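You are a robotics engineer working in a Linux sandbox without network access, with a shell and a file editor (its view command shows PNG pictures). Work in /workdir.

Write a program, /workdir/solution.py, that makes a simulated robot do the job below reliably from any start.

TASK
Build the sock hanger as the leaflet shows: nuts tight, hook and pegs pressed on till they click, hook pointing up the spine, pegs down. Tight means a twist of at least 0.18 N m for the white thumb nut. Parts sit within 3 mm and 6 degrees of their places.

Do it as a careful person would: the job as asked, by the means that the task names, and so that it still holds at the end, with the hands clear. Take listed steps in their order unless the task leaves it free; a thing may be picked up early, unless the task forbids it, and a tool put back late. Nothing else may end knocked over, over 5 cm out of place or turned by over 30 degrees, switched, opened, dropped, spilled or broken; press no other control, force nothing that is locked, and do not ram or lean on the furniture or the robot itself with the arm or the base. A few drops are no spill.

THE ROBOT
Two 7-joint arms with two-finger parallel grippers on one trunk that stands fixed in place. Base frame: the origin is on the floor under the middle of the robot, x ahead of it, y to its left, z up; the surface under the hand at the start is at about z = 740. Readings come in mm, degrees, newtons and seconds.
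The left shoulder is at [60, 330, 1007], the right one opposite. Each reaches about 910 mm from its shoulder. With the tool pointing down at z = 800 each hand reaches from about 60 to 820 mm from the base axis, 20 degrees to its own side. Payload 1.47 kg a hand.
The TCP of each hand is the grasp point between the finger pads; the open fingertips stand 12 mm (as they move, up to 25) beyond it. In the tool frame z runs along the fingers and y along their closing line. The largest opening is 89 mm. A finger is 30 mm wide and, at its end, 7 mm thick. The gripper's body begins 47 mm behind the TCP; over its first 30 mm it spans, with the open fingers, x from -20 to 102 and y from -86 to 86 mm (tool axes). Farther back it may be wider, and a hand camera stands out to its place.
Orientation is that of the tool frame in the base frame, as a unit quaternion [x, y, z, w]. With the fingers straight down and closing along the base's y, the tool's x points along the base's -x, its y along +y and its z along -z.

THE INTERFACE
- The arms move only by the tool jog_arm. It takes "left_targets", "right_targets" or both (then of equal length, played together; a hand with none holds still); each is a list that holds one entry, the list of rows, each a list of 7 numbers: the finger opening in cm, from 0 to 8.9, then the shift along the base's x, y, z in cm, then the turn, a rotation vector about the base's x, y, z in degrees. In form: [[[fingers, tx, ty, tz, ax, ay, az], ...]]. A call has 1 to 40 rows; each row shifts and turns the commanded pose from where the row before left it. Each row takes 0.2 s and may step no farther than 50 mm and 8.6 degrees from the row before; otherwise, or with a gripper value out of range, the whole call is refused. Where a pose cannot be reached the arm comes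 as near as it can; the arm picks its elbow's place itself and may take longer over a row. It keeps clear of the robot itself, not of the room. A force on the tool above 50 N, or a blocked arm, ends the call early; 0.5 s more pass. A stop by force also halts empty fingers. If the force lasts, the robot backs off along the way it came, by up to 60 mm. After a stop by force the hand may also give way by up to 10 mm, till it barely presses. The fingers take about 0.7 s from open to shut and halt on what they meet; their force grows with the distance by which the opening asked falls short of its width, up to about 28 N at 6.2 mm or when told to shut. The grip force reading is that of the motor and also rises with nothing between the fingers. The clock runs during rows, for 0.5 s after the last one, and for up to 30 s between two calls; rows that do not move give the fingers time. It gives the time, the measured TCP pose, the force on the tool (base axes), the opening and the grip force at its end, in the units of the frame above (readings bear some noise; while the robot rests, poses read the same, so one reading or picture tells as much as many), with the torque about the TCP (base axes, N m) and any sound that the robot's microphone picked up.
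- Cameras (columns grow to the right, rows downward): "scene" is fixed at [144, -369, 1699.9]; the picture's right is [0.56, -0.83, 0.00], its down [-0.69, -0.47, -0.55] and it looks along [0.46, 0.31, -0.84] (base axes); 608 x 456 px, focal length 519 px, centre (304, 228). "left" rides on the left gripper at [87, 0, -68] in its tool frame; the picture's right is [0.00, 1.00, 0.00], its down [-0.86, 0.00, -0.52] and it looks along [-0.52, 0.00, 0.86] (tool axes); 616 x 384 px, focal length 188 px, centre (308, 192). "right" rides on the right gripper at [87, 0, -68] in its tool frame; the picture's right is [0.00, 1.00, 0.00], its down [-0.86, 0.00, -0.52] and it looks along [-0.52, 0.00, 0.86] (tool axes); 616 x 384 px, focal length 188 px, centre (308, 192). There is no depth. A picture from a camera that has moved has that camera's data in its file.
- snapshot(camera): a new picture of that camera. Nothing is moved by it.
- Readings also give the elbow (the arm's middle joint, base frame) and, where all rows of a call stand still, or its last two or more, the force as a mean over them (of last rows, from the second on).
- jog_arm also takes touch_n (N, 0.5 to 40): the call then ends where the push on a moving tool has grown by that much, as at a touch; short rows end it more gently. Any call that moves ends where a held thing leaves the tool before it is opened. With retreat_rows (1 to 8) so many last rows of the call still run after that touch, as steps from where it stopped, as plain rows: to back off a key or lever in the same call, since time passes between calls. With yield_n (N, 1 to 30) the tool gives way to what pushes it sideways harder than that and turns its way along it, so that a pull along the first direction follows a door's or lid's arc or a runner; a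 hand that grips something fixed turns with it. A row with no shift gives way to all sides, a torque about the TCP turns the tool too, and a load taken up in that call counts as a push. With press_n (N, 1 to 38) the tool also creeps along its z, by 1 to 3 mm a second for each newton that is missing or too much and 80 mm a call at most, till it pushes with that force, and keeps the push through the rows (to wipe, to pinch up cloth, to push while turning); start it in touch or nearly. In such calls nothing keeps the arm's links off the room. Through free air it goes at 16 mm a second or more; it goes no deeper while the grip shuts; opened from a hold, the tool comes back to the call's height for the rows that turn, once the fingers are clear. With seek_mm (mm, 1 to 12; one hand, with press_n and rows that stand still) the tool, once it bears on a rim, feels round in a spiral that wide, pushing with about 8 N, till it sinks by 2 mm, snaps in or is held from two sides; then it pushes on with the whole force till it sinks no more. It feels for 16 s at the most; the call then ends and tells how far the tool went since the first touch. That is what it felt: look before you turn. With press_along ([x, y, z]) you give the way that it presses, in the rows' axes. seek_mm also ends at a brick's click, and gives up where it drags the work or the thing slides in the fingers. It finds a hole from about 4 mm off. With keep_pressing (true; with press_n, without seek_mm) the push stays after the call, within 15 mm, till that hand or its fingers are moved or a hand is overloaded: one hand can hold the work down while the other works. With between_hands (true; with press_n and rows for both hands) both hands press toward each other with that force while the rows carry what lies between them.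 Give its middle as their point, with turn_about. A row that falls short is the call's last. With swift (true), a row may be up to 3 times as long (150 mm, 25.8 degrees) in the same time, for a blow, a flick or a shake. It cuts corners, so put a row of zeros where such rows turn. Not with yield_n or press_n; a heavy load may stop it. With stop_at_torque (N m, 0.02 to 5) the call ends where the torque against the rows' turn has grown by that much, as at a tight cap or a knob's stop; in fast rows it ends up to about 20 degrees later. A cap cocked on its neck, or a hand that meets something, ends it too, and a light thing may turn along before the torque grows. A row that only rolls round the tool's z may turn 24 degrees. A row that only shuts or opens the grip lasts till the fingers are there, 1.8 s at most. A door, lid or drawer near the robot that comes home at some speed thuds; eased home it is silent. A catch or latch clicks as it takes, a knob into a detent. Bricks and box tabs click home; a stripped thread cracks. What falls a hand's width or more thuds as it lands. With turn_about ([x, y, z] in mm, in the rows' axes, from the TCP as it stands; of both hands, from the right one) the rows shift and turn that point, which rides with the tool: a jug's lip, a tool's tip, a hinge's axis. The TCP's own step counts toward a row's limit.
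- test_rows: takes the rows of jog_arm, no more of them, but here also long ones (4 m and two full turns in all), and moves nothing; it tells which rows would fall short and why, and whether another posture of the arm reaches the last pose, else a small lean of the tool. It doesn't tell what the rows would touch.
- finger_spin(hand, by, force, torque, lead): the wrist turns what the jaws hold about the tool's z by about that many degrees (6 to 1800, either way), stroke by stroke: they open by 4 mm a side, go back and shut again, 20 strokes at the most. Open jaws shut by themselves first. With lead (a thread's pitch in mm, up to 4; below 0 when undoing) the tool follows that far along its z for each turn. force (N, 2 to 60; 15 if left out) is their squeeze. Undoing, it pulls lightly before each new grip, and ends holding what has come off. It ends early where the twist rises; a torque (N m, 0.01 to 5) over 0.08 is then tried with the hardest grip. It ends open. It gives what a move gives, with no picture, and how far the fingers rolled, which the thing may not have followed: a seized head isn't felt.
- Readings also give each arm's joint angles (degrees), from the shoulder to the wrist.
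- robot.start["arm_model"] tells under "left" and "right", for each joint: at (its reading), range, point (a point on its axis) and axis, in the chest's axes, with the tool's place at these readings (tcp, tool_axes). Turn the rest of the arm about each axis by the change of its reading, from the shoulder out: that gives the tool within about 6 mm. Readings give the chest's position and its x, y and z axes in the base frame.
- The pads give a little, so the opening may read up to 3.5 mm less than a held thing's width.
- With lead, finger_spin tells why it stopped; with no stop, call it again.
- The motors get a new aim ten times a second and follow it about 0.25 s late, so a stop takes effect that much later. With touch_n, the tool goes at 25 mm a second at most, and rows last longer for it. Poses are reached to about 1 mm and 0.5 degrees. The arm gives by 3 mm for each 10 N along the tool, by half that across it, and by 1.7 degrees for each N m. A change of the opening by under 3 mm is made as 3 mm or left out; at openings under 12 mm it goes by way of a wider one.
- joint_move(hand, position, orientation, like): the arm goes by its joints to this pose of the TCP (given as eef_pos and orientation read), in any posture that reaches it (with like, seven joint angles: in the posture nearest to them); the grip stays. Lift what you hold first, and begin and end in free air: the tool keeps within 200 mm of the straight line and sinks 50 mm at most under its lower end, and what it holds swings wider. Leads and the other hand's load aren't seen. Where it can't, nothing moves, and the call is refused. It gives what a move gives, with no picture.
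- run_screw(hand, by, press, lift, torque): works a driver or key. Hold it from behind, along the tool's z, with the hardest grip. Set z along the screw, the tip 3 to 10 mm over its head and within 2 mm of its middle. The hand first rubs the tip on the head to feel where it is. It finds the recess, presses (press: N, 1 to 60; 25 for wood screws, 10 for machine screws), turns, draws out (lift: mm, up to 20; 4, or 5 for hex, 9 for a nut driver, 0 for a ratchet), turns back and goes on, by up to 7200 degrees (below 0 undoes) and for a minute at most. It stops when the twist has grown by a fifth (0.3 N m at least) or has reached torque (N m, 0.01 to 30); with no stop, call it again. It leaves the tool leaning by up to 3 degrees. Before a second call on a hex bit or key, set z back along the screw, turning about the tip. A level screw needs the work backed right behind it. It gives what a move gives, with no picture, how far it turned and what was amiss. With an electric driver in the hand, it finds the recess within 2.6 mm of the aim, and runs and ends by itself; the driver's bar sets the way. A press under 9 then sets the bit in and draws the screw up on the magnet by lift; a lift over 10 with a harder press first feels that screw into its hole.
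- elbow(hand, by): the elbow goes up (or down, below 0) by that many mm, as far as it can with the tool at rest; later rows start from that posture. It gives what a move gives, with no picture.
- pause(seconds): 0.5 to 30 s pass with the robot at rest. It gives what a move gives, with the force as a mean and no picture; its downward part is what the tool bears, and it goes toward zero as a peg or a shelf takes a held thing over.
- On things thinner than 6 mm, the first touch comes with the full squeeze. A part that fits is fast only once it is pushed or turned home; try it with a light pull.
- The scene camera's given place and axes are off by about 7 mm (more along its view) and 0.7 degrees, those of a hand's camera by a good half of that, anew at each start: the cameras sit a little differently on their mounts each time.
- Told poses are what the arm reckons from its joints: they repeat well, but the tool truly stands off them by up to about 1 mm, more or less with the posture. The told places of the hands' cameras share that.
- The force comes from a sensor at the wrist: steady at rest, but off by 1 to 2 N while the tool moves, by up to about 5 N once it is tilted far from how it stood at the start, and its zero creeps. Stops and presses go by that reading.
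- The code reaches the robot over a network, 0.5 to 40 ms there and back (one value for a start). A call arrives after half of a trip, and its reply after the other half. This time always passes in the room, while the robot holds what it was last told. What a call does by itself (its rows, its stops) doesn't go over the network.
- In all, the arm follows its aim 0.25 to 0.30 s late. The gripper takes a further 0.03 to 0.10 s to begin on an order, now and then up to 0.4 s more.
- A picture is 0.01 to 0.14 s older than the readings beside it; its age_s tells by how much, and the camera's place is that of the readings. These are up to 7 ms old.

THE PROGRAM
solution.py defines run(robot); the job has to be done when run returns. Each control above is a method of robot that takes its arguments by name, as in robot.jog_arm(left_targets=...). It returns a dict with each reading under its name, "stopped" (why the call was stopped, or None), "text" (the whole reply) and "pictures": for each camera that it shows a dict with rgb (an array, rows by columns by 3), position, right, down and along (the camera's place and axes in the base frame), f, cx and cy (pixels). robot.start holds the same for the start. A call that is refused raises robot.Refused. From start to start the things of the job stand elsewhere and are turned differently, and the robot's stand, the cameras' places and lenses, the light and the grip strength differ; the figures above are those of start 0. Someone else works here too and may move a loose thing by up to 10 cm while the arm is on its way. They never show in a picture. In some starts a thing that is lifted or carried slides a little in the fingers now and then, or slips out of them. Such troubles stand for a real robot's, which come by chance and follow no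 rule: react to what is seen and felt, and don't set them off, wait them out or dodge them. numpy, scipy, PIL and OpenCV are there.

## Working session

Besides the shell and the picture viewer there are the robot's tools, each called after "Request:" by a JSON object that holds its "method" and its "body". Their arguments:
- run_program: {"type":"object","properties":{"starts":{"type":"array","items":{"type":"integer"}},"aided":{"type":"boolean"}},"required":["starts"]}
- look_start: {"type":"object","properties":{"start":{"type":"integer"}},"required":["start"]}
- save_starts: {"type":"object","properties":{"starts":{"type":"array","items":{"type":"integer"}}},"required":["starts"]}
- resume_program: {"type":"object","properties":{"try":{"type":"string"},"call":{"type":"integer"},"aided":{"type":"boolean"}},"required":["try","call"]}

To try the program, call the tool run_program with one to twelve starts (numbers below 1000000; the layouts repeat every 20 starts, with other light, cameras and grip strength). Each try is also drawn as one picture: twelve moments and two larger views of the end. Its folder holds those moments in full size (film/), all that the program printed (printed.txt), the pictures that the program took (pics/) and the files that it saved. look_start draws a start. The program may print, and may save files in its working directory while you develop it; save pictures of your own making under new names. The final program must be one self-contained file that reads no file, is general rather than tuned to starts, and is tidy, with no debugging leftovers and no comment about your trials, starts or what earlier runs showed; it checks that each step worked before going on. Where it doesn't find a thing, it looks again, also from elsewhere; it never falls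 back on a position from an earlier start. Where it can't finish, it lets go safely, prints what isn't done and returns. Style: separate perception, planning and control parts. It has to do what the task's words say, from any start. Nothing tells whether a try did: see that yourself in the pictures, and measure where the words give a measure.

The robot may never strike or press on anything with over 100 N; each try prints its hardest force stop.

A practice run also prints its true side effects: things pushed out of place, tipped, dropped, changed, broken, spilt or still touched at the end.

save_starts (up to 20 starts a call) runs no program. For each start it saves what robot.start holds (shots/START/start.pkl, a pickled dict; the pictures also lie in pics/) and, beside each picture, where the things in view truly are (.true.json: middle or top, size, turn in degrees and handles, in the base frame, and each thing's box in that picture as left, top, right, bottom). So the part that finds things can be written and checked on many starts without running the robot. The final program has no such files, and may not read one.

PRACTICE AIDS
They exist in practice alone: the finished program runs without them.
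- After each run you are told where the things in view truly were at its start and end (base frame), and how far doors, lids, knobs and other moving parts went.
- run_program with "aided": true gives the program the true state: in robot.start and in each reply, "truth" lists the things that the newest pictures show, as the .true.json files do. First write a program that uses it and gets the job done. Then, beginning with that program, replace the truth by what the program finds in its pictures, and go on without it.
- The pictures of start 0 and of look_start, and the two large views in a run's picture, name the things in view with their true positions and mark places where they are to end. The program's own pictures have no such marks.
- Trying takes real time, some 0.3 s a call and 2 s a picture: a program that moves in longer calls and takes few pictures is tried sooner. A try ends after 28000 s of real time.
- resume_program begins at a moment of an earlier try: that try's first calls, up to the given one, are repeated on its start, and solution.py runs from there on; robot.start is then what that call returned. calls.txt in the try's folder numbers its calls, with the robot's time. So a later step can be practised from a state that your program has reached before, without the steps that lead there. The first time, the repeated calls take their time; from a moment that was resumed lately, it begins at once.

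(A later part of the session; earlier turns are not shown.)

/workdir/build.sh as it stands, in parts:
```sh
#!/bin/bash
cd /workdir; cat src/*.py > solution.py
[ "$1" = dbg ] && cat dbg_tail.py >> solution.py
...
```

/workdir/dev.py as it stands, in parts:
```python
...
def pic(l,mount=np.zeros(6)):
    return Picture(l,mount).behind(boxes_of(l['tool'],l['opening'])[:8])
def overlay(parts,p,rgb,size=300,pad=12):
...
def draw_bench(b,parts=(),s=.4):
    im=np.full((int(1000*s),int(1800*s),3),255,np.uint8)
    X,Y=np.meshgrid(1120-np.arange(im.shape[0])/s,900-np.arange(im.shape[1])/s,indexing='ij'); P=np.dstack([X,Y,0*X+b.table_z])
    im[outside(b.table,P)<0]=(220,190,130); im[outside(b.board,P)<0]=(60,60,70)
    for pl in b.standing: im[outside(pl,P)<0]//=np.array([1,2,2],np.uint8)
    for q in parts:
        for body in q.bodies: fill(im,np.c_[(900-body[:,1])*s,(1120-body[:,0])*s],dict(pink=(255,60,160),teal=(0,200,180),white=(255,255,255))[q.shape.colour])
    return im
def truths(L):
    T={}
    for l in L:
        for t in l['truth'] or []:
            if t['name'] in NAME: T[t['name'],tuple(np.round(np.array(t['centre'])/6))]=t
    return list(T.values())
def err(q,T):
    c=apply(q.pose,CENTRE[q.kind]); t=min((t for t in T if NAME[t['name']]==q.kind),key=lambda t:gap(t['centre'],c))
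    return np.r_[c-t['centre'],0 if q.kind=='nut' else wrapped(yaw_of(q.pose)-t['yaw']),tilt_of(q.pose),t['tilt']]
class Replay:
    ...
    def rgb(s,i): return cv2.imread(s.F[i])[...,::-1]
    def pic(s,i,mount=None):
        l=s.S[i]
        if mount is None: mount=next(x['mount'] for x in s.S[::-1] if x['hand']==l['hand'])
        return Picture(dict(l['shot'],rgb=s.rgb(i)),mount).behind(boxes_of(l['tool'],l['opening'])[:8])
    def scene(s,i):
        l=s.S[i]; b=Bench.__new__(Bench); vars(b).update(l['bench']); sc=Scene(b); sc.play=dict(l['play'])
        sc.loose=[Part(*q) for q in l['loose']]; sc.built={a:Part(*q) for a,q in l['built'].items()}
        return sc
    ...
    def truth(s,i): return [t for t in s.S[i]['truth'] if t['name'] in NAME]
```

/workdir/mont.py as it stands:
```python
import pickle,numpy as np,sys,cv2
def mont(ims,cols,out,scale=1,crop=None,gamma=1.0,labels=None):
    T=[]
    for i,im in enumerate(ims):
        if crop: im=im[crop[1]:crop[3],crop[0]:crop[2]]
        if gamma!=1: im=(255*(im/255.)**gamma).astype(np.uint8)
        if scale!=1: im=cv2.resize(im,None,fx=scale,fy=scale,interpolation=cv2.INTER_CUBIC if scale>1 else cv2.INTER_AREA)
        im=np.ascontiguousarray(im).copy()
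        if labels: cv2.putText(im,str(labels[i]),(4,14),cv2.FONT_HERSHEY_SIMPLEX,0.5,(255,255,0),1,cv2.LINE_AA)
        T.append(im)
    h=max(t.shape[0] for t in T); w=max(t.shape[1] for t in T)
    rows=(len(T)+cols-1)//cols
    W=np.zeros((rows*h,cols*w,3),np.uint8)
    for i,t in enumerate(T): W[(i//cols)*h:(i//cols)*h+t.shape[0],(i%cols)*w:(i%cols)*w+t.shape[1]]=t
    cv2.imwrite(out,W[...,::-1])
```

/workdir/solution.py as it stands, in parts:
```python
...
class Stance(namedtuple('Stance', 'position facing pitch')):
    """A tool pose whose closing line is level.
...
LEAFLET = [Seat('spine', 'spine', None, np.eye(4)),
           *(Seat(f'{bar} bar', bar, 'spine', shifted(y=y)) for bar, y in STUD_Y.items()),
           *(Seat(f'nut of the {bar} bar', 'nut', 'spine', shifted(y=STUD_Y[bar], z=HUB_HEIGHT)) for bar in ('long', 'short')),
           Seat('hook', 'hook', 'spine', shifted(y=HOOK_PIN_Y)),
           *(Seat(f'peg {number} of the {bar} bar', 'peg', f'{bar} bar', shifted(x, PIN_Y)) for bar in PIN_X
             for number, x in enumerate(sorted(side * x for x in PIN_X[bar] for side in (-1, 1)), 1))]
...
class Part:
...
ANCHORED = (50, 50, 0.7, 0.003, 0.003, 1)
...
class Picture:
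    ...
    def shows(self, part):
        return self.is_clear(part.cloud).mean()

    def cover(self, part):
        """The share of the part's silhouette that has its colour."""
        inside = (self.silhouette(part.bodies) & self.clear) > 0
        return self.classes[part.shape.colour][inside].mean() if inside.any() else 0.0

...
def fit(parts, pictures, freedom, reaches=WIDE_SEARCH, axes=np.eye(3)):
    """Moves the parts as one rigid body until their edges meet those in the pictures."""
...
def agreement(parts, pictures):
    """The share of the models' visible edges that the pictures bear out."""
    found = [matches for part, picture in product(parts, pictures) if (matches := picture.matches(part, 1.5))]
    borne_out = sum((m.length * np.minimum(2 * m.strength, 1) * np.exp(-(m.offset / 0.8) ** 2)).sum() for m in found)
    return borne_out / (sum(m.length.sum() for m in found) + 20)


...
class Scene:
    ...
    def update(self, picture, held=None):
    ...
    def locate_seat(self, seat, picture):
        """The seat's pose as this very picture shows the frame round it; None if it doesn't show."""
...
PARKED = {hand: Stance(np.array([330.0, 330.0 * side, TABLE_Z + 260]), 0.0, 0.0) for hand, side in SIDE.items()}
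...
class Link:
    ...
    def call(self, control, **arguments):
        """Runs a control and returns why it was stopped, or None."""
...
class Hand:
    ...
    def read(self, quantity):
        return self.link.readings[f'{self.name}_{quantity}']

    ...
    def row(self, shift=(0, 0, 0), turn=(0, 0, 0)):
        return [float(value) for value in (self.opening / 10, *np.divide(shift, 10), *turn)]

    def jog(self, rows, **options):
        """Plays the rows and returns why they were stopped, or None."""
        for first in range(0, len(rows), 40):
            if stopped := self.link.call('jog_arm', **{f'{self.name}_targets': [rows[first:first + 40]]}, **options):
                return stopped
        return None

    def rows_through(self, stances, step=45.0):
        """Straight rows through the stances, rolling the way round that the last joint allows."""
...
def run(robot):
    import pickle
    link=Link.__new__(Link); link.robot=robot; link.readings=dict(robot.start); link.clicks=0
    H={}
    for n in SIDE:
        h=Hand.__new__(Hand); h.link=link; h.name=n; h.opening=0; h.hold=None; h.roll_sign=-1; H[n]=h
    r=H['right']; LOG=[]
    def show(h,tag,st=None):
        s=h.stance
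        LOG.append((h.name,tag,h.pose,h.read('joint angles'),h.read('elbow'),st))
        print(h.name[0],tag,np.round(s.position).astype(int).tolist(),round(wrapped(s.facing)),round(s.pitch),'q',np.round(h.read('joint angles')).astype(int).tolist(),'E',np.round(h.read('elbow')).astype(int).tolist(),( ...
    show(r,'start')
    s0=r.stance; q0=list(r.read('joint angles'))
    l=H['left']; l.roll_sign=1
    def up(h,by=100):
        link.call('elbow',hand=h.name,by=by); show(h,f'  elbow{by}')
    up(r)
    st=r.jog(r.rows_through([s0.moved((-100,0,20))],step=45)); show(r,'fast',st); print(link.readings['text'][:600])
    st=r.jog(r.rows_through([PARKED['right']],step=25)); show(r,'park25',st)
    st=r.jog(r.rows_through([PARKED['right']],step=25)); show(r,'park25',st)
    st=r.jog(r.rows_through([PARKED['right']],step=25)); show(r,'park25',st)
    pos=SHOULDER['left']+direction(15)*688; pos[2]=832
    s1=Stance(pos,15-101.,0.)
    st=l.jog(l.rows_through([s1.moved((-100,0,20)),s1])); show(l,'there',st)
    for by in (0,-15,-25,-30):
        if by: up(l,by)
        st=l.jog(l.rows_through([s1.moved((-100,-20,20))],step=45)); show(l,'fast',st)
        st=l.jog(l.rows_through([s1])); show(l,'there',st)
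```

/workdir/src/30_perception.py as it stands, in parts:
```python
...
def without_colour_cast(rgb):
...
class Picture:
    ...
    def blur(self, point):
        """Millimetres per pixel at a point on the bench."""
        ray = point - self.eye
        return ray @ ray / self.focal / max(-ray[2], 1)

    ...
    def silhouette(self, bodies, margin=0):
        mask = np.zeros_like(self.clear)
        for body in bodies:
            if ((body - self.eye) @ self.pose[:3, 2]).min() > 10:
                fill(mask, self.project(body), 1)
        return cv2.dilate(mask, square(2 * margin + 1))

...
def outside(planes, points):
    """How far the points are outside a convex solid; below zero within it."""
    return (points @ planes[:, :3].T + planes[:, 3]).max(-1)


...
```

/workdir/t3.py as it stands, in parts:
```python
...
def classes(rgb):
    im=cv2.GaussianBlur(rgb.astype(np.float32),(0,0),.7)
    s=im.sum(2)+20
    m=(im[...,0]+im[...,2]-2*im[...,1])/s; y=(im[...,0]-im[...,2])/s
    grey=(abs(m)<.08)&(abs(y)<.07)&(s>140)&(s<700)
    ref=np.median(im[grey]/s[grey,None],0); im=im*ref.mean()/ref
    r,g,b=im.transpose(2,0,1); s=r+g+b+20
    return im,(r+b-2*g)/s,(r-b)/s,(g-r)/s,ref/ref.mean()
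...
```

View /workdir/v/a.png

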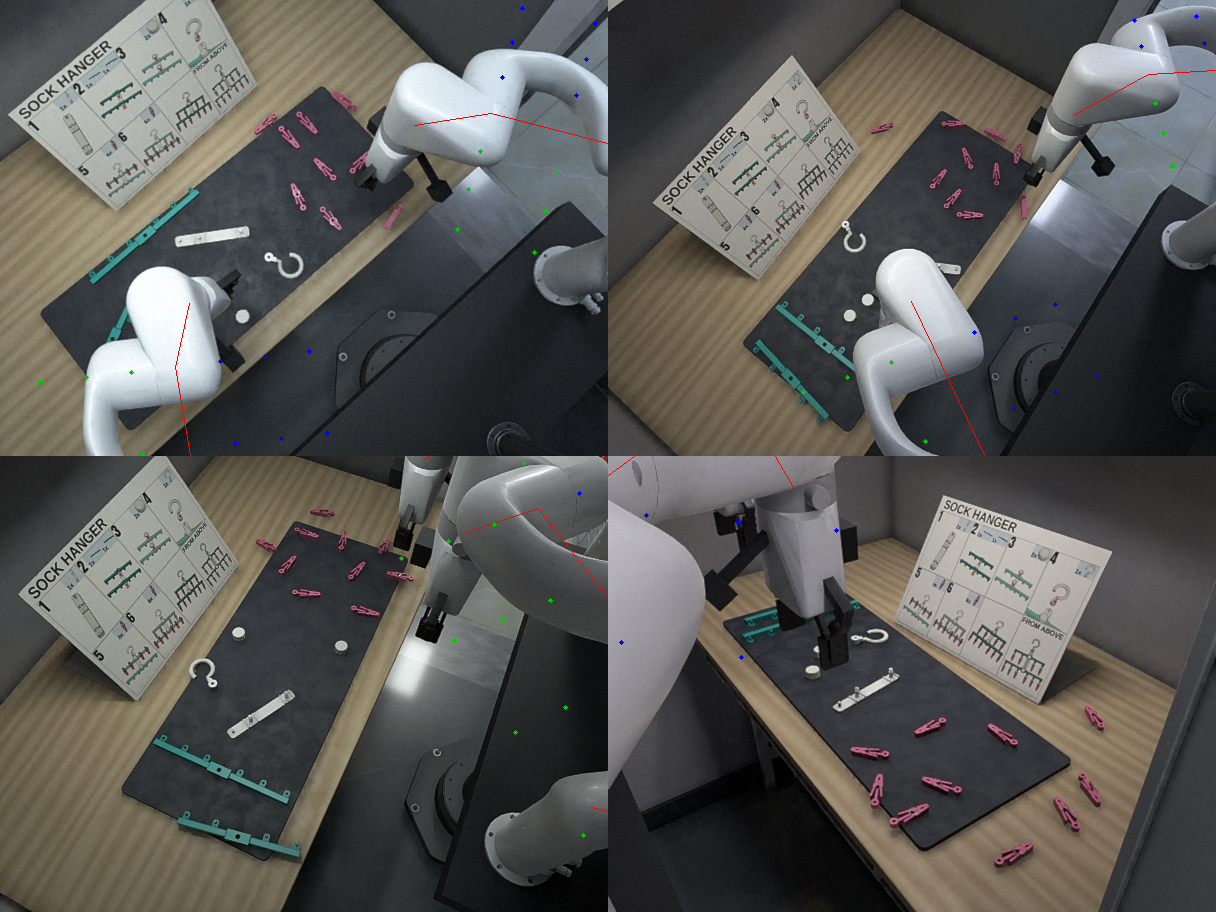

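```bash
cd /workdir; python3 - <<'E'
s=open('solution.py').read()
i=s.index("    show(r,'start')")
s=s[:i]+"""    show(r,'start')
    def settle(h,q3=None):
        q=list(h.read('joint angles')); t=link.readings['t']
        goal=-25-0.17*q[6] if q3 is None else q3
        like=[q[0]-0.7*(goal-q[2]),q[1],goal,q[3],-0.4*goal,abs(q[5]),q[6]]
        try:
            st=link.call('joint_move',hand=h.name,position=list(h.read('eef_pos')),orientation=list(h.read('orientation')),like=like)
        except Setback as e: st=str(e); print(e)
        show(h,f'  settle {goal:.0f} dt{link.readings["t"]-t:.1f}',st)
    def go(h,s,tag):
        st=h.jog(h.rows_through([s])+[h.row()]); show(h,tag,st)
    settle(r); print(link.readings['text'][-300:])
    go(r,PARKED['right'],'park'); settle(r)
    go(r,Stance(np.array([560,-150,830.]),20.,0.),'mid'); settle(r)
    go(r,Stance(np.array([700,-280,830.]),125.,0.),'far+120'); 
    go(r,Stance(np.array([480,-100,830.]),-100.,0.),'near-130'); 
    go(r,Stance(np.array([480,-100,860.]),-70.,0.),'near-100'); 
    go(r,Stance(np.array([480,-100,860.]),-70.,60.),'p60'); 
    go(r,Stance(np.array([480,-100,860.]),-70.,0.),'p0'); settle(r)
    go(r,Stance(np.array([620,-200,860.]),-50.,0.),'-63'); 
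    go(r,Stance(np.array([620,-200,860.]),-50.,60.),'p60'); 
    go(r,Stance(np.array([620,-200,860.]),-50.,0.),'p0'); 
    go(r,Stance(np.array([800,-200,830.]),10.,20.),'far p20'); 
    go(r,Stance(np.array([560,60,830.]),0.,0.),'left'); 
    go(r,PARKED['right'],'park')
    go(r,Stance(np.array([560,-100,870.]),-10.,0.),'flip0');go(r,Stance(np.array([560,-100,870.]),-10.,60.),'flip1');go(r,Stance(np.array([560,-100,870.]),24.,60.),'flip2');go(r,Stance(np.array([560,-100,870.]),60.,30.),'flip3');go(r,Stance(np.array([560,-100,870.]),60.,0.),'flip4'); settle(r)
"""
open('solution.py','w').write(s)
E
python3 - <<'E'
from dev import *
import re
ims=[]
for s in (1,6,17,2,9,11,13):
    R=Replay(f'016_start{s}'); L=open(R.d+'/trace.txt').read().split('\n')
    k=next(i for i,l in enumerate(L) if 'misfit ( hook' in l)
    i=int(re.search(r'picture (\d+)',[l for l in L[:k] if ' picture ' in l][-1])[1])
    sc=R.scene(i); p=R.pic(i); sc.update(p); seat=LEAFLET[5]
    place=sc.locate_seat(seat,p)
    print(s,i,L[k][-14:],None if place is None else place[:3,3],[ (t['centre'],t['yaw'],t['tilt']) for t in R.truth(i) if 'hook' in t['name']])
    if place is not None:
        g=Part('hook',place); fit([g],[p],ANCHORED); print('   cover',p.cover(g),'agr',agreement([g],[p]),'shows',p.shows(g),err(g,R.truth(i)))
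    ims.append(overlay([sc.built['hook']],p,R.rgb(i),pad=50))
mont(ims,4,'v/a.png')
E
```

```text
1 40  -> (inf inf)  [632.16  17.38 750.75] [([664.0, 18.0, 759.0], -92.0, 2)]
   cover 0.32971856442034597 agr 0.6603226801181309 shows 1.0 [ 0.73 -1.82  0.45  0.27  0.02  2.  ]
6 45  -> (inf inf)  [684.2   -3.64 749.65] [([715.0, -4.0, 759.0], -91.0, 2)]
   cover 0.26657929226736565 agr 0.6094062257666178 shows 1.0 [ 1.47 -0.31 -0.91 -0.04  0.01  2.  ]
17 39  -> (inf inf)  [527.02  -1.14 749.95] [([560.0, -3.0, 759.0], -91.0, 2)]
   cover 0.359297520661157 agr 0.6330995771166426 shows 1.0 [ 0.15  1.11 -0.02  0.13  0.02  2.  ]
2 53  -> (inf inf)  [631.25  -5.78 750.85] [([662.0, -8.0, 759.0], -93.0, 2)]
   cover 0.2712506767731456 agr 0.6736705588314473 shows 1.0 [0.98 0.36 0.29 0.17 0.01 2.  ]
9 47  -> (inf inf)  [683.11 -18.   750.15] [([716.0, -18.0, 759.0], -91.0, 2)]
   cover 0.3788659793814433 agr 0.6870058984804887 shows 1.0 [-0.53 -0.67 -0.42  0.27  0.02  2.  ]
11 42 > (0.46 0.45)  [641.53 -22.82 749.45] [([674.0, -25.0, 759.0], -95.0, 2)]
   cover 0.7109752992105933 agr 0.628891629378838 shows 1.0 [-0.05 -0.84 -1.04 -0.06  0.01  2.  ]
13 42 > (0.18 0.10)  [680.82  -2.52 749.25] [([713.0, -3.0, 759.0], -89.0, 2)]
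   cover 0.7044895448954489 agr 0.6095441054127573 shows 1.0 [ 0.64  0.95 -1.07 -0.13  0.01  2.  ]
```

Request:
{"method": "resume_program", "body": {"try": "016_start4", "call": 68}}

```text
start 4: the program ran to its end; ended at 177 s after 23 calls; force stops 0; side effects: none; picture: runs/019_start4/film.png
truly, at the start (base frame, mm): white hanger spine middle [597.0, 296.0, 763.0], turned -28.0 degrees; short teal bar middle [522.0, 524.0, 757.0], turned 10.0 degrees; long teal bar middle [613.0, 432.0, 757.0], turned 1.0 degrees; white thumb nut middle [514.0, 84.0, 759.0], turned 128.0 degrees; pink hanger peg middle [802.0, -119.0, 750.0], turned 78.0 degrees; pink hanger peg middle [536.0, -239.0, 754.0], turned -2.0 degrees; pink hanger peg middle [723.0, -78.0, 756.0], turned -8.0 degrees; pink hanger peg middle [727.0, -192.0, 756.0], turned -89.0 degrees; white thumb nut middle [730.0, 149.0, 759.0], turned -119.0 degrees; pink hanger peg middle [645.0, -19.0, 756.0], turned -69.0 degrees; pink hanger peg middle [566.0, -133.0, 756.0], turned -12.0 degrees; pink hanger peg middle [726.0, -288.0, 746.0], turned 107.0 degrees; pink hanger peg middle [468.0, -162.0, 756.0], turned 100.0 degrees; pink hanger peg middle [504.0, -29.0, 756.0], turned -82.0 degrees; pink hanger peg middle [634.0, -209.0, 756.0], turned 12.0 degrees; white hanger hook middle [746.0, 266.0, 758.0], turned -120.0 degrees
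truly, at the end (base frame, mm): white hanger spine middle [597.0, 296.0, 763.0], turned -28.0 degrees; short teal bar middle [522.0, 524.0, 757.0], turned 10.0 degrees; long teal bar middle [613.0, 432.0, 757.0], turned 1.0 degrees; white thumb nut middle [514.0, 84.0, 759.0], turned 128.0 degrees; pink hanger peg middle [802.0, -119.0, 750.0], turned 78.0 degrees; pink hanger peg middle [536.0, -239.0, 754.0], turned -2.0 degrees; pink hanger peg middle [723.0, -78.0, 756.0], turned -8.0 degrees; pink hanger peg middle [727.0, -192.0, 756.0], turned -89.0 degrees; white thumb nut middle [730.0, 149.0, 759.0], turned -119.0 degrees; pink hanger peg middle [645.0, -19.0, 756.0], turned -69.0 degrees; pink hanger peg middle [566.0, -133.0, 756.0], turned -12.0 degrees; pink hanger peg middle [726.0, -288.0, 746.0], turned 107.0 degrees; pink hanger peg middle [468.0, -162.0, 756.0], turned 100.0 degrees; pink hanger peg middle [504.0, -29.0, 756.0], turned -82.0 degrees; pink hanger peg middle [634.0, -209.0, 756.0], turned 12.0 degrees; white hanger hook middle [746.0, 266.0, 758.0], turned -120.0 degrees
r start [745, -263, 832] 107 0 q [-13, 59, 37, 58, -33, 72, -88] E [333, -361, 1122] 
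r   settle -10 dt1.5 [745, -262, 832] 107 0 q [4, 54, 3, 59, -3, 68, -100] E [326, -309, 1139] 
width: 0.0
right_grasp_force: 23.0
right_joint angles: [4.0, 53.5, 3.1, 59.1, -2.9, 67.5, -100.0]
right_elbow: [325.9, -309.1, 1138.9]
chest position: [-0.0, -0.0, 1006.8]
chest axes: [[1.0, 0.0, 0.0], [0.0, 1.0, 0.0], [0.0, 0.0, 1.0]]
hardest press of base, trunk or arm so far: 36 N
stops so far: 3
r park [329, -330, 999] 0 0 q [0, -42, 0, 147, 0, 75, 0] E [-97, -330, 1260] 
r   settle -25 dt1.0 [329, -330, 999] 0 0 q [13, -43, -10, 147, -7, 76, 7] E [-95, -374, 1257] 
r mid [560, -150, 830] 20 0 q [23, 22, -3, 113, 2, 46, -1] E [205, -272, 1260] 
r   settle -25 dt1.1 [560, -150, 830] 20 0 q [37, 23, -19, 113, 10, 46, -7] E [196, -247, 1258] 
r far+120 [700, -280, 830] 125 0 q [6, 42, -2, 80, 1, 58, -121] E [293, -309, 1191] 
r near-130 [480, -100, 830] -100 0 q [68, 17, -40, 125, 16, 44, 117] E [139, -228, 1275] 
r near-100 [479, -100, 860] -70 0 q [65, 12, -37, 124, 10, 46, 92] E [132, -252, 1285] 
r p60 [481, -100, 860] -70 60 q [87, 41, -43, 105, -26, 74, 128] E [109, -111, 1202] 
r p0 [480, -100, 860] -70 0 q [64, 12, -36, 124, 9, 47, 92] E [133, -252, 1285] 
r   settle -41 dt0.8 [480, -100, 859] -70 0 q [64, 12, -36, 124, 9, 47, 92] E [133, -252, 1285] 
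r -63 [620, -200, 860] -50 0 q [42, 31, -34, 99, 20, 56, 50] E [219, -228, 1237] 
r p60 [620, -200, 860] -50 60 q [88, 56, -68, 117, -20, 30, 103] E [116, -77, 1153] 
r p0 [620, -200, 860] -50 0 q [40, 30, -32, 99, 19, 56, 51] E [220, -232, 1238] 
r far p20 [799, -200, 829] 10 20 q [18, 52, -13, 70, 15, 39, -8] E [314, -258, 1145] 
r left [560, 60, 830] 0 0 q [50, 41, -16, 82, 12, 58, 31] E [220, -163, 1194] 
r park [330, -330, 999] 0 0 q [36, -48, -27, 146, -20, 79, 21] E [-76, -460, 1237] 
r flip0 [560, -100, 870] -10 0 q [47, 23, -25, 106, 12, 54, 26] E [184, -229, 1258] 
r flip1 [560, -100, 871] -10 60 q [108, 62, -83, 140, -35, -15, 103] E [27, -66, 1140] 
r flip2 [560, -100, 869] 24 60 q [88, 77, -84, 140, -31, -70, 85] E [123, -45, 1065] 
r flip3 [560, -99, 871] 60 30 q [60, 61, -77, 100, -86, -78, 79] E [235, -128, 1138] 
r flip4 [560, -101, 870] 60 0 q [46, 73, -77, 51, -112, -91, 118] E [292, -160, 1082] 
r   settle -45 dt5.0 [560, -100, 870] 60 0 q [-34, 53, 77, 102, -54, 73, -2] E [288, -420, 1176]
```

View /workdir/v/a.png

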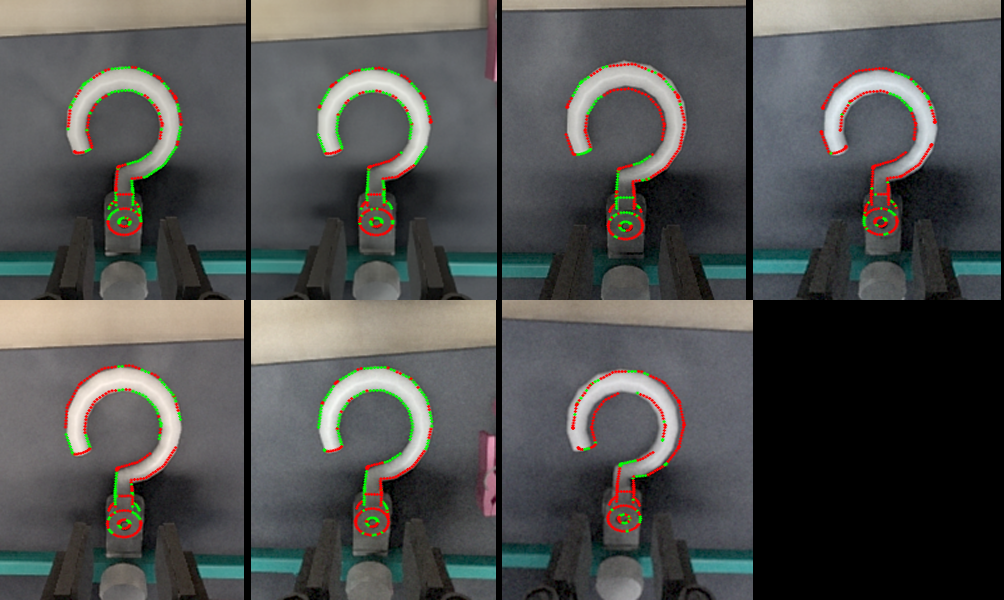

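```bash
cd /workdir; cat dimfit.py | head -50; python3 - <<'E'
from dev import *
import re
for s in (1,2,6,9,10,11,13,14,15,17,19):
    R=Replay(f'016_start{s}'); b=R.scene(len(R.S)-1).bench
    T=truths(R.S[:8]); c=np.array([t['centre'] for t in T])
    w=[outside(pl,c).min() for pl in b.standing[-2:]]
    out=f"{s} walls {b.standing[-2][0,3]+b.standing[-2][0,0]*450:.0f} {b.standing[-1][0,3]:.0f} nearest part {w[0]:.0f} {w[1]:.0f} "
    ys=[];ws=[];br=[]
    for i in range(8,len(R.S),2):
        if R.S[i]['built'] is None: continue
        sc=R.scene(i); p=R.pic(i)
        rgb=without_colour_cast(R.rgb(i).astype(np.float32)); r,g,bb=cv2.split(cv2.GaussianBlur(rgb,(0,0),.7)); tot=r+g+bb+20
        yel=(r-bb)/tot
        wood=(p.classes['wood']&p.clear)>0
        if wood.sum()>3000: ws.append(np.percentile(yel[wood],20))
        for q in sc.parts:
            if q.kind in('hook','spine') and p.shows(q)>.9 and p.blur(q.middle)<2:
                m=(p.silhouette(q.bodies)&p.clear)>0; m&=bb>np.percentile(bb[m],60)
                ys.append(np.median(yel[m]))
    print(out,'white yellow',np.percentile(ys,[0,50,90,100]).round(3).tolist(),'wood20%',np.percentile(ws,[0,10,50]).round(3).tolist())
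E
```

```text
from vis import *
import pickle, copy
from mont import mont
MAKE=dict(spine=spine,bar=bar,peg=peg,hook=hook,nut=nut,short=lambda d:bar(d,2))
COL=dict(spine='white',bar='teal',short='teal',peg='pink',hook='white',nut='white')
def bundle(views, objs, dims, free, cam=None, reaches=(8,6,4,3,2,2,1.5,1.5,1.5), start_free=4, verbose=True, pervw=0.15):
    """objs: list of [kind, pose, view indices, tilt_sigma]"""
    cam=np.zeros(6) if cam is None else cam
    names=[(k,n) for k in free for n in free[k]]
    dv=np.zeros((len(views),3))
    for it,reach in enumerate(reaches):
        sh={k:Shape(COL[k],MAKE[k](dims[k])) for k in {o[0] for o in objs}}
        dP={}
        for k,n in names:
            d=dict(dims[k]); d[n]+=.01
            V=(np.vstack([v for v,_ in MAKE[k](d)])-sh[k].verts)/.01
            dP[k,n]=V[sh[k].ij[:,0]]*(1-sh[k].t)+V[sh[k].ij[:,1]]*sh[k].t
        N=6+6*len(objs)+len(names)+3*len(views)
        H=np.zeros((N,N)); g=np.zeros(N); res=[]
        for v,e in zip(views,dv): v.pose=T(e)@v.told@twist(cam)
        for oi,(k,pose,vi,ts) in enumerate(objs):
            for j in vi:
                v=views[j]; m=match(sh[k],pose,v,reach)
                if m is None: continue
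                w=m['w']*m['px']/(1+(m['off']/(reach*.3))**2)**2
                J=np.zeros((len(w),N))
                J[:,:3]=-m['grad']; J[:,3:6]=-np.cross(m['q'],m['grad'])
                gw=m['grad']@v.pose[:3,:3].T
                o=6+6*oi
                J[:,o:o+3]=gw; J[:,o+3:o+6]=np.cross(m['P']-pose[:3,3],gw)
                if it>=start_free:
                    for ni,(kk,n) in enumerate(names):
                        if kk==k: J[:,6+6*len(objs)+ni]=(gw*(dP[k,n][m['i']]@pose[:3,:3].T)).sum(1)
                o=6+6*len(objs)+len(names)+3*j; J[:,o:o+3]=-gw
                H+=J.T@(J*w[:,None]); g+=J.T@(w*m['off']); res.append(np.c_[m['off'],m['w']])
            o=6+6*oi
            tilt=np.cross(pose[:3,2],[0,0,1])
            H[o+3,o+3]+=1/ts**2; H[o+4,o+4]+=1/ts**2; g[o+3:o+5]+=tilt[:2]/ts**2
            H[o+5,o+5]+=1e3
        o=6+6*len(objs)+len(names)
        H[np.arange(o,N),np.arange(o,N)]+=1/pervw**2; g[o:]-=dv.ravel()/pervw**2
        H+=np.eye(N)*1.0
        x=np.linalg.solve(H,g)
        cam=cam+x[:6]; dv+=x[o:].reshape(-1,3)
        for oi,ob in enumerate(objs):
            d=x[6+6*oi:12+6*oi]; P=ob[1]
            ob[1]=T(P[:3,3]+d[:3],Rot.from_rotvec(d[3:]).as_matrix()@P[:3,:3])
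        for ni,(k,n) in enumerate(names): dims[k][n]+=x[6+6*len(objs)+ni]
        r=np.vstack(res)
        if verbose: print(it,'med',np.median(abs(r[r[:,1]>.3,0])).round(3),'cam',cam[:3].round(2),np.degrees(cam[3:]).round(2))
1 walls 459 765 nearest part 173 307  white yellow [0.029, 0.043, 0.05, 0.051] wood20% [0.104, 0.115, 0.123]
2 walls 462 765 nearest part 190 236  white yellow [-0.053, 0.014, 0.037, 0.04] wood20% [0.061, 0.071, 0.112]
6 walls 564 669 nearest part 147 250  white yellow [0.028, 0.044, 0.052, 0.053] wood20% [0.103, 0.114, 0.126]
9 walls 514 714 nearest part 203 235  white yellow [0.03, 0.041, 0.048, 0.053] wood20% [0.08, 0.105, 0.114]
10 walls 609 621 nearest part 149 211  white yellow [0.001, 0.024, 0.035, 0.036] wood20% [0.092, 0.097, 0.122]
11 walls 462 773 nearest part 167 273  white yellow [0.024, 0.033, 0.041, 0.057] wood20% [0.091, 0.112, 0.125]
13 walls 607 628 nearest part 158 266  white yellow [0.033, 0.038, 0.043, 0.044] wood20% [0.102, 0.114, 0.124]
14 walls 564 669 nearest part 159 235  white yellow [0.011, 0.03, 0.037, 0.042] wood20% [0.079, 0.1, 0.124]
15 walls 462 765 nearest part 214 224  white yellow [0.026, 0.041, 0.044, 0.045] wood20% [0.099, 0.115, 0.129]
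17 walls 462 773 nearest part 142 240  white yellow [0.022, 0.044, 0.051, 0.051] wood20% [0.114, 0.118, 0.126]
19 walls 509 734 nearest part 151 216  white yellow [0.035, 0.038, 0.041, 0.042] wood20% [0.082, 0.116, 0.123]
```

```bash
cd /workdir; python3 summ.py runs/016_start10 runs/016_start13 | cut -c1-900; python3 summ.py runs/016_start9 runs/016_start1| cut -c1-700 | grep -v "^[0-9]* \(spine\|short\|long\|nut\|hook\)" | grep "!!\|~\|runs"
```

```text
runs/016_start10
79 spine: Rg0
115 short: att14/1.49 Lg0~ Rg0 d[0.4,0.0,1.0]t0.1a.80 mf(0.22 0.02)
172 long: Lg0 !!the left hand was stopped in row 4 (left hand): the held thing
186 long: SEARCH Lg0 d[0.0,0.6,-0.3]t0.6a.80 mf(0.30 0.14)
207 nut long: att3/1.24 Lg2 !!the left hand was stopped in row 3 (left hand): the held thing
229 nut long: att0/1.13 att49/1.11 Lg6~ Lg6 SEEK spin1080.0 spin910.0 spin140.0 fr[3.0,-0.1,-0.6]
470 nut short: att41/0.90 SEARCH att42/0.71 SEARCH att37/0.85 SEARCH att45/0.89 SEARCH att0/0.79 SEARCH att59/0.76 SEARCH att46/0.82 SEARCH att44/0.77 SEARCH att38/0.78 SEARCH att83/0.90 Lg6~ SEARCH SEARCH SEARCH !!no part gets to the seat
749 nut short: SEARCH SEARCH SEARCH SEARCH att87/1.05 Lg6~ att46/0.52 SEARCH Lg2 SEEK fr[2.8,0.5,0.7] spin1080.0 spin910.0 spin182.0
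1089 hook: Lg1p30~ Lg0 d[-0.1,-0.6,-0.1]t0.1a.59 mf(0.17 0.23) click@30.8
1141 peg 1 short: Rg0 d[-0.2,-0.8,0.2]t0.6a.54 SEEK mf(1.63 1.02) click@25.1
1177 peg 2 short: Rg0 d[-0.3,-0.6,0.3]t1.1a.60 mf(1.68 0.25) click@27.2
1204 peg 3 short: Rg0 d[0.3,0.6,-0.0]t0.4a.49 SEEK mf(1.58 2.47) click@20.5
1246 peg 4 short: Rg0 d[0.1,-0.3,0.2]t0.7a.57 SEEK mf(1.52 0.40) click@22.8
1274 peg 1 long: Rg0 d[0.5,-1.6,0.2]t0.7a.49 SEEK mf(1.78 1.52) click@36.6
1308 peg 2 long: Rg0 d[0.8,0.9,-0.5]t1.2a.30 mf(1.64 3.94) click@20.0
1338 peg 3 long: Rg0 d[-0.6,-0.5,0.3]t1.2a.57 SEEK mf(1.77 0.05) click@33.1
1385 peg 4 long: Rg0 d[0.4,-0.1,0.1]t0.6a.55 SEEK mf(1.65 1.00) click@36.6
1417 peg 5 long: att87/1.58 Rg1~ !!the right hand was stopped in row 18 (right hand): the held th
1452 peg 5 long: !!no hand can get hold of the part
1457 peg 5 long: !!no hand can get hold of the part
1457 peg 5 long: !!no hand can get hold of the part
1457 peg 6 long: !!no hand can get hold of the part
1457 peg 6 long: !!no hand can get hold of the part
1457 peg 6 long: !!no hand can get hold of the part
1457 peg 6 long: !!no hand can get hold of the part
runs/016_start13
82 spine: Lg0 !!the left hand was stopped in row 22 (left hand): the held thin
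110 spine: SEARCH Lg0
133 short: Lg0 d[-1.3,-0.5,-0.2]t0.4a.57 SEEK mf(0.26 0.73)
170 long: Lg2~ Lg1~ Lg0 d[-1.1,-0.6,-0.1]t0.3a.68 SEEK mf(0.29 0.20)
229 nut long: Lg2 SEEK spin1080.0 spin900.0 spin134.0
436 nut short: Lg1 fr[-0.4,-2.4,-0.3] SEEK spin1080.0 spin890.0 spin183.0 fr[2.3,3.9,-0.7]
648 hook: Lg0 d[1.0,-0.5,0.5]t1.0a.57 mf(0.18 0.10) click@19.6
676 peg 1 short: Rg0 d[1.0,-0.5,-0.2]t0.7a.60 SEEK fr[-6.3,-1.6,-3.0] mf(0.98 2.60) click@21.1
726 peg 2 short: Rg0 d[1.7,-0.2,-0.2]t0.6a.56 SEEK mf(1.16 1.78) click@37.0
774 peg 3 short: Rg0 d[1.6,-0.7,-0.2]t0.9a.61 mf(0.91 0.93) click@33.6
803 peg 4 short: Rg0 d[1.3,-0.3,-0.3]t1.0a.54 mf(1.19 0.43) click@35.9
832 peg 1 long: att1/1.71 Rg0 d[2.9,-0.0,-0.8]t1.9a.59 SEEK mf(1.12 2.03) click@22.3
898 peg 2 long: Rg0 !!the right hand was stopped in row 19 (right hand): the held th
914 peg 2 long: att10/1.71 Lg0~ Lg0 d[1.3,-0.8,-0.7]t1.7a.42 SEEK mf(0.82 0.29) click@30.7
986 peg 3 long: Rg0 d[0.9,0.1,-0.7]t1.7a.50 mf(1.03 1.19) click@26.7
1019 peg 4 long: Rg0~ Rg0 !!the right hand was stopped in row 5 (right hand): the held thi
1050 peg 4 long: att180/1.51 Rg0p-15~ Rg0~ Rg1p15~ Rg0 d[0.6,-0.1,-0.6]t1.1a.50 mf(1.13 0.14) click@30.4
1146 peg 5 long: att179/1.50 Rg0p-15~ att180/1.54 Rg0p-15~ att179/1.48 Rg0p-15~ att180/1.50 Rg0p-15~ att0/0.89 Rg0p42~ Rg0 d[1.0,-0.3,-0.0]t0.3a.52 mf(1.12 0.85) click@21.9
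1330 peg 6 long: att179/1.50 Rg0p-15~ att180/1.54 Rg0p-15~ att179/1.48 Rg0p-15~ att179/1.51 Rg0p-15~ att5/0.94 att32/0.90 SEARCH att179/1.48 Rg0p-15~ att178/1.37 Rg0p-15~ att179/1.52 Rg0p-15~ att179/1.53 Rg0p-15~ !!no part gets to the seat
1579 peg 6 long: att179/1.55 Rg0p-15~ att180/1.52 Rg0p-15~ att178/1.54 Rg0p-15~ att179/1.52 Rg0p-15~ att180/1.55 Rg0p-15~ att26/1.02 Rg0~ !!the fingers did not close on the part
1744 peg 6 long: att180/1.58 Rg0p-15~ att0/1.24 Rg0 d[1.8,-0.3,0.7]t1.7a.39 mf(0.81 2.03) !!the part does not click
1809 peg 6 long: mf(0.42 1.80) !!the part does not click
runs/016_start9
890 peg 1 long: Lg0 !!the left hand was stopped in row 4 (left hand): the held thing
935 peg 2 long: Lg2~ Lg0 d[0.6,0.7,-0.6]t1.2a.53 mf(0.86 0.85) click@27.8
981 peg 3 long: att87/1.58 Rg3~ att0/1.70 Rg0 d[0.6,0.3,-0.8]t1.5a.47 SEEK mf(1.00 1.19) click@35.5
1071 peg 4 long: att92/1.27 Rg1~ Rg0 d[0.4,-0.1,-0.6]t1.8a.53 SEEK mf(1.30 2.25) click@30.4
1144 peg 5 long: att87/1.40 Rg1~ !!the right hand was stopped in row 24 (right hand): the arm was
1205 peg 6 long: Rg0p42~ !!the right hand was stopped in row 6 (right hand): the arm was 
runs/016_start1
1041 peg 3 long: att88/1.29 Lg1~ Rg0 d[1.9,0.7,-0.7]t1.3a.43 SEEK fr[0.4,3.1,2.1] mf(1.34 2.97) click@35.7
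1131 peg 4 long: Rg0~ Rg0 d[1.5,0.4,-0.9]t2.4a.45 SEEK fr[-2.1,-0.8,-0.6] mf(1.02 0.40) click@31.2
1180 peg 5 long: att2/1.61 !!the right hand was stopped in row 16 (right hand): the arm was
1197 peg 5 long: Rg1p30~ Rg0 d[-0.1,0.6,0.2]t0.4a.36 mf(1.33 0.57) click@31.7
1241 peg 6 long: !!the right hand was stopped in row 17 (right hand): the arm was
1246 peg 6 long: !!the right hand was stopped in row 2 (right hand): the arm was 
1248 peg 6 long: !!the right hand was stopped in row 3 (right hand): the arm was 
1250 peg 6 long: !!the right hand was stopped in row 3 (right hand): the arm was 
```

```bash
cd /workdir; awk '$1>=1146 && $1<=1200' runs/016_start13/trace.txt | grep -v "jog_arm\|elbow\|look_at\|picture" | cut -c1-250 | head -40; awk '$1>=1417 && $1<=1460' runs/016_start10/trace.txt | grep -v "elbow\|look_at" | cut -c1-220 | head -50
```

```text
 1146.2     < click_home  -> True 
 1146.2   < press_on  -> None 
 1146.2 < build  -> None 
 1146.2 > build ( peg 5 of the long bar)
 1146.2   = next_part ( peg 5 of the long bar [604.0,-12.0,749.2,-90.6] ) -> (<peg [558,-214,755] y-63 t0> [522.7,-83.2,749.2,-93.3]) 
 1146.2   > take ( <peg [558,-214,755] y-63 t0> [522.7,-83.2,749.2,-93.3])
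 1149.1     > examine ( <peg [558,-214,755] y-63 t0> )
 1151.8         scene  -<peg [558,-214,755] y-63 t0>
 1155.5     < examine  -> None <peg [558,-214,755] y-63 t0> err[22.9,-3.7,-0.8,-122.3]tt180 agr0.21
 1155.5   < take  -> None 
 1155.5   = next_part ( peg 5 of the long bar [604.0,-12.0,749.2,-90.6] ) -> (<peg [535,-211,755] y-120 t0> [522.7,-83.2,749.2,-93.3]) 
 1155.5   > take ( <peg [535,-211,755] y-120 t0> [522.7,-83.2,749.2,-93.3])
 1159.7     > examine ( <peg [535,-211,755] y-120 t0> )
 1166.0       = find_attitude ( <peg [535,-210,755] y-121 t179> (  )) -> True merit1.50
 1166.0     < examine  -> None <peg [535,-210,755] y-121 t179> err[0.2,-0.3,-1.1,179.8]tt180 agr0.54
 1169.2     > examine ( <peg [535,-210,755] y-121 t179> )
 1169.2     < examine  -> None <peg [536,-211,755] y-121 t179> err[0.9,-0.8,-1.1,180.0]tt180 agr0.71
 1169.2     > grasp (right <hold right g0 [545.2,-216.4,779.6]f-31p-15 c18.0 relay>)
 1172.1       = feel_toward (right [545.2,-216.4,779.6]f-31p-15) -> -0.34 
 1174.6     < grasp  -> None 
 1174.6   < take  -> right 
 1174.6   > lay_down ( right [522.68,-83.18,749.25])
 1174.6     = resting_place ( <peg [535,-212,801] y-121 t179> <hold right g0 [545.2,-216.4,779.6]f-31p-15 c18.0 relay> [604.0,-12.0,749.2,-90.6] [522.68,-83.18,749.25]) -> [507.3,-184.8,798.3]f-30p60 
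 1177.9     > set_down (right [507.3,-184.8,798.3]f-30p60)
 1180.8       = feel_toward (right [507.3,-184.8,795.3]f-30p60) -> 3.89 
 1180.8     < set_down  -> 0.89 
 1182.9   < lay_down  -> None 
 1182.9   = next_part ( peg 5 of the long bar [604.0,-12.0,749.2,-90.6] ) -> (<peg [526,-195,781] y-60 t90> [522.7,-83.2,749.2,-93.3]) 
 1182.9   > take ( <peg [526,-195,781] y-60 t90> [522.7,-83.2,749.2,-93.3])
 1186.0     scene  +<peg [553,-210,755] y-120 t0> err[0.8,-0.8,-0.8,179.8]tt180 -<peg [526,-195,781] y-60 t90>
 1186.0   < take  -> None 
 1186.0   = next_part ( peg 5 of the long bar [604.0,-12.0,749.2,-90.6] ) -> (<peg [553,-210,755] y-120 t0> [522.7,-83.2,749.2,-93.3]) 
 1186.0   > take ( <peg [553,-210,755] y-120 t0> [522.7,-83.2,749.2,-93.3])
 1188.4     > examine ( <peg [553,-210,755] y-120 t0> )
 1194.8       = find_attitude ( <peg [552,-209,755] y-121 t180> (  )) -> True merit1.54
 1194.8     < examine  -> None <peg [552,-209,755] y-121 t180> err[0.2,-0.5,-1.5,179.5]tt180 agr0.64
 1197.9     > examine ( <peg [552,-209,755] y-121 t180> )
 1197.9     < examine  -> None <peg [553,-209,755] y-120 t180> err[0.8,-0.5,-1.5,179.6]tt180 agr0.70
 1197.9     > grasp (right <hold right g0 [562.2,-215.0,779.3]f-30p-15 c18.0 relay>)
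 1417.0       #659 jog_arm right 2  [419.9,-32.9,807.2] F [0.1,-0.9,-0.8] w 0.0    
 1417.0     < click_home  -> True 
 1417.0   < press_on  -> None 
 1417.0 < build  -> None 
 1417.0 > build ( peg 5 of the long bar)
 1417.0   = next_part ( peg 5 of the long bar [500.0,0.0,749.7,-90.0] ) -> (<peg [343,-180,745] y166 t0> [429.9,-80.9,749.7,-89.9]) 
 1417.0   > take ( <peg [343,-180,745] y166 t0> [429.9,-80.9,749.7,-89.9])
 1419.6     #660 jog_arm right 9  [347.1,-181.1,814.4] F [1.2,-1.0,-0.9] w 77.5    
 1419.6     #661 picture 176 right
 1419.6     > examine ( <peg [343,-181,745] y167 t0> )
 1425.1         #662 jog_arm right 21  [314.9,-255.9,825.3] F [0.7,-1.6,-0.3] w 0.0    
 1425.1         #663 picture 177 right
 1428.8         #664 jog_arm right 15  [328.8,-260.8,824.0] F [-1.2,-1.5,-0.3] w 0.0    
 1428.8         #665 picture 178 right
 1428.8       = find_attitude ( <peg [345,-181,748] y170 t87> (  )) -> True merit1.58
 1428.8     < examine  -> None <peg [345,-181,748] y170 t87> err[-0.6,0.2,-0.3,-92.2]tt90 agr0.64
 1433.7     #666 jog_arm right 12  [344.5,-180.9,817.1] F [2.3,-1.0,-0.9] w 77.5    
 1433.7     #667 picture 179 right
 1433.7     > examine ( <peg [345,-181,748] y170 t87> )
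 1433.7     < examine  -> None <peg [345,-181,748] y171 t87> err[-0.6,-0.0,-0.3,-91.0]tt90 agr0.61
 1440.2     #668 jog_arm right 26  [334.8,-178.3,812.1] F [0.6,-1.1,-0.8] w 77.5    
 1441.5     #670 picture 180 right
 1441.5     > examine ( <peg [345,-181,748] y171 t87> )
 1441.5     < examine  -> None <peg [345,-181,748] y172 t87> err[-0.6,-0.0,-0.3,-90.4]tt90 agr0.52
 1441.5     > grasp (right <hold right g1 [335.6,-179.4,766.7]f172p0 c11.3 relay>)
 1442.6       #671 jog_arm right 2  [336.4,-179.6,788.9] F [0.0,-1.1,-0.8] w 77.5    
 1444.4         #672 jog_arm right 6 {'touch_n': 4} [335.3,-179.3,766.8] F [0.5,-1.0,-0.6] w 77.5    
 1444.4       = feel_toward (right [335.6,-179.4,766.7]f172p0) -> 0.12 
 1445.8       #673 jog_arm right 1  [335.2,-179.4,766.9] F [0.7,-1.1,-0.6] w 63.7    
 1447.0       #674 jog_arm right 3  [335.2,-179.6,813.0] F [0.3,-1.0,-0.9] w 63.7    
 1447.0     < grasp  -> None 
 1447.0   < take  -> right 
 1447.0   > lay_down ( right [429.90,-80.90,749.75])
 1447.0     = resting_place ( <peg [345,-181,794] y172 t87> <hold right g1 [335.6,-179.4,766.7]f172p0 c11.3 relay> [500.0,0.0,749.7,-90.0] [429.90,-80.90,749.75]) -> [411.6,-201.8,777.1]f-45p60 
 1452.2     #675 jog_arm right 34  [375.8,-191.3,823.5] F [1.8,0.1,-1.5] w 0.0  stopped in row 18 (right hand): the held thing left the tool; the commanded pose is now the measured one  
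 1452.2   ! lay_down the right hand was stopped in row 18 (right hand): the held thing left the tool; the commanded pose is now the measured one
 1452.2 ! build the right hand was stopped in row 18 (right hand): the held thing left the tool; the commanded pose is now the measured one
 1452.2 > recover ()
 1452.2   #676 picture 181 right
 1452.2 < recover  -> None 
 1452.2 > build ( peg 5 of the long bar)
 1452.2   = next_part ( peg 5 of the long bar [500.0,0.0,749.7,-90.0] ) -> (<peg [794,-221,745] y-72 t0> [429.9,-80.9,749.7,-89.9]) 
 1452.2   > take ( <peg [794,-221,745] y-72 t0> [429.9,-80.9,749.7,-89.9])
 1455.9       #677 jog_arm right 12  [724.8,-307.8,819.9] F [0.3,-1.2,-0.8] w 0.0    
 1457.2       #679 picture 182 right
 1457.2     > examine ( <peg [793,-221,745] y-72 t0> )
 1457.2     < examine  -> None <peg [793,-221,745] y-72 t0> err[0.1,1.3,-0.3,-0.4]tt0 agr0.72
 1457.2   < take  -> None 
 1457.2   ! next_part no hand can get hold of the part
 1457.2 ! build no hand can get hold of the part
```

```bash
cd /workdir; grep -n "find_attitude\|< examine" runs/016_start10/trace.txt | awk '$2>200 && $2<900' | grep examine | cut -c1-150; python3 - <<'E'
from dev import *
R=Replay('016_start10'); sc=R.scene(182)
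a=draw_bench(sc.bench,sc.parts)
mont([a,R.rgb(182),R.rgb(181),cv2.imread(R.d+'/pics/000_scene.png')[...,::-1]],2,'v/a.png')
E
```

```text
259:  219.2     < examine  -> None <nut [368,-4,758] y-36 t3> err[0.1,0.9,-0.5,0.0]tt0 agr0.48
263:  223.2     < examine  -> None <nut [368,-4,758] y-32 t3> err[0.1,1.2,-0.5,0.0]tt0 agr0.57
292:  242.1     < examine  -> None <nut [383,165,759] y-69 t0> err[-0.0,0.4,-0.3,0.0]tt0 agr0.33
305:  255.2     < examine  -> None <nut [383,162,764] y-77 t49> err[-0.3,-3.0,5.5,0.0]tt0 agr0.26
309:  259.2     < examine  -> None <nut [383,163,764] y-78 t49> err[0.4,-2.0,5.5,0.0]tt0 agr0.69
334:  273.9     < examine  -> None <nut [408,183,759] y99 t0> err[-0.1,0.4,-0.3,0.0]tt0 agr0.67
403:  484.7     < examine  -> None <nut [440,4,782] y-6 t41> err[-2.9,2.0,9.3,0.0]tt0 agr0.37
428:  502.7     < examine  -> None <nut [436,2,772] y8 t42> err[-6.8,-0.3,-0.8,0.0]tt0 agr0.36
453:  520.7     < examine  -> None <nut [440,4,783] y-13 t37> err[-3.1,1.9,10.2,0.0]tt0 agr0.40
480:  542.9     < examine  -> None <nut [439,2,777] y27 t45> err[-4.4,-0.2,3.7,0.0]tt0 agr0.38
506:  567.3     < examine  -> None <nut [408,12,759] y156 t0> err[2.3,0.1,-0.3,0.0]tt180 agr0.33
531:  588.0     < examine  -> None <nut [438,3,776] y-1 t59> err[-5.1,1.0,2.7,0.0]tt0 agr0.41
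556:  605.7     < examine  -> None <nut [438,3,776] y161 t46> err[-5.3,0.6,3.6,0.0]tt0 agr0.31
582:  629.9     < examine  -> None <nut [439,2,776] y22 t44> err[-4.2,-0.1,3.4,0.0]tt0 agr0.35
607:  650.5     < examine  -> None <nut [440,5,782] y-6 t38> err[-3.0,2.7,9.4,0.0]tt0 agr0.29
632:  668.5     < examine  -> None <nut [405,12,759] y-152 t83> err[-0.9,-0.1,-0.3,0.0]tt180 agr0.32
636:  672.4     < examine  -> None <nut [405,12,759] y-149 t83> err[-1.1,0.1,-0.3,0.0]tt180 agr0.37
685:  710.0     < examine  -> None <nut [576,72,759] y1 t0> err[-9.9,-25.6,-4.3,0.0]tt90 agr0.07
709:  730.5     < examine  -> None <nut [565,83,759] y-175 t0> err[-21.1,-15.4,-4.3,0.0]tt90 agr0.17
733:  749.2     < examine  -> None <nut [572,78,759] y-180 t0> err[-14.4,-20.4,-4.3,0.0]tt90 agr0.10
762:  768.2     < examine  -> None <nut [565,82,759] y176 t0> err[-20.9,-15.8,-4.3,0.0]tt90 agr0.17
787:  791.0     < examine  -> None <nut [580,76,759] y-171 t0> err[-6.1,-22.2,-4.3,0.0]tt90 agr0.11
823:  826.4     < examine  -> None <nut [578,75,759] y-5 t0> err[-7.9,-22.6,-4.3,0.0]tt90 agr0.09
849:  844.7     < examine  -> None <nut [585,97,762] y-83 t87> err[-1.3,-0.9,-1.0,0.0]tt90 agr0.33
854:  849.5     < examine  -> None <nut [585,97,762] y-84 t87> err[-0.9,-1.2,-1.0,0.0]tt90 agr0.34
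891:  874.8     < examine  -> None <nut [582,95,773] y36 t46> err[-3.2,10.8,13.7,0.0]tt0 agr0.07
905:  884.2     < examine  -> None <nut [585,85,759] y166 t0> err[-0.4,0.6,-0.3,0.0]tt0 agr0.64
```

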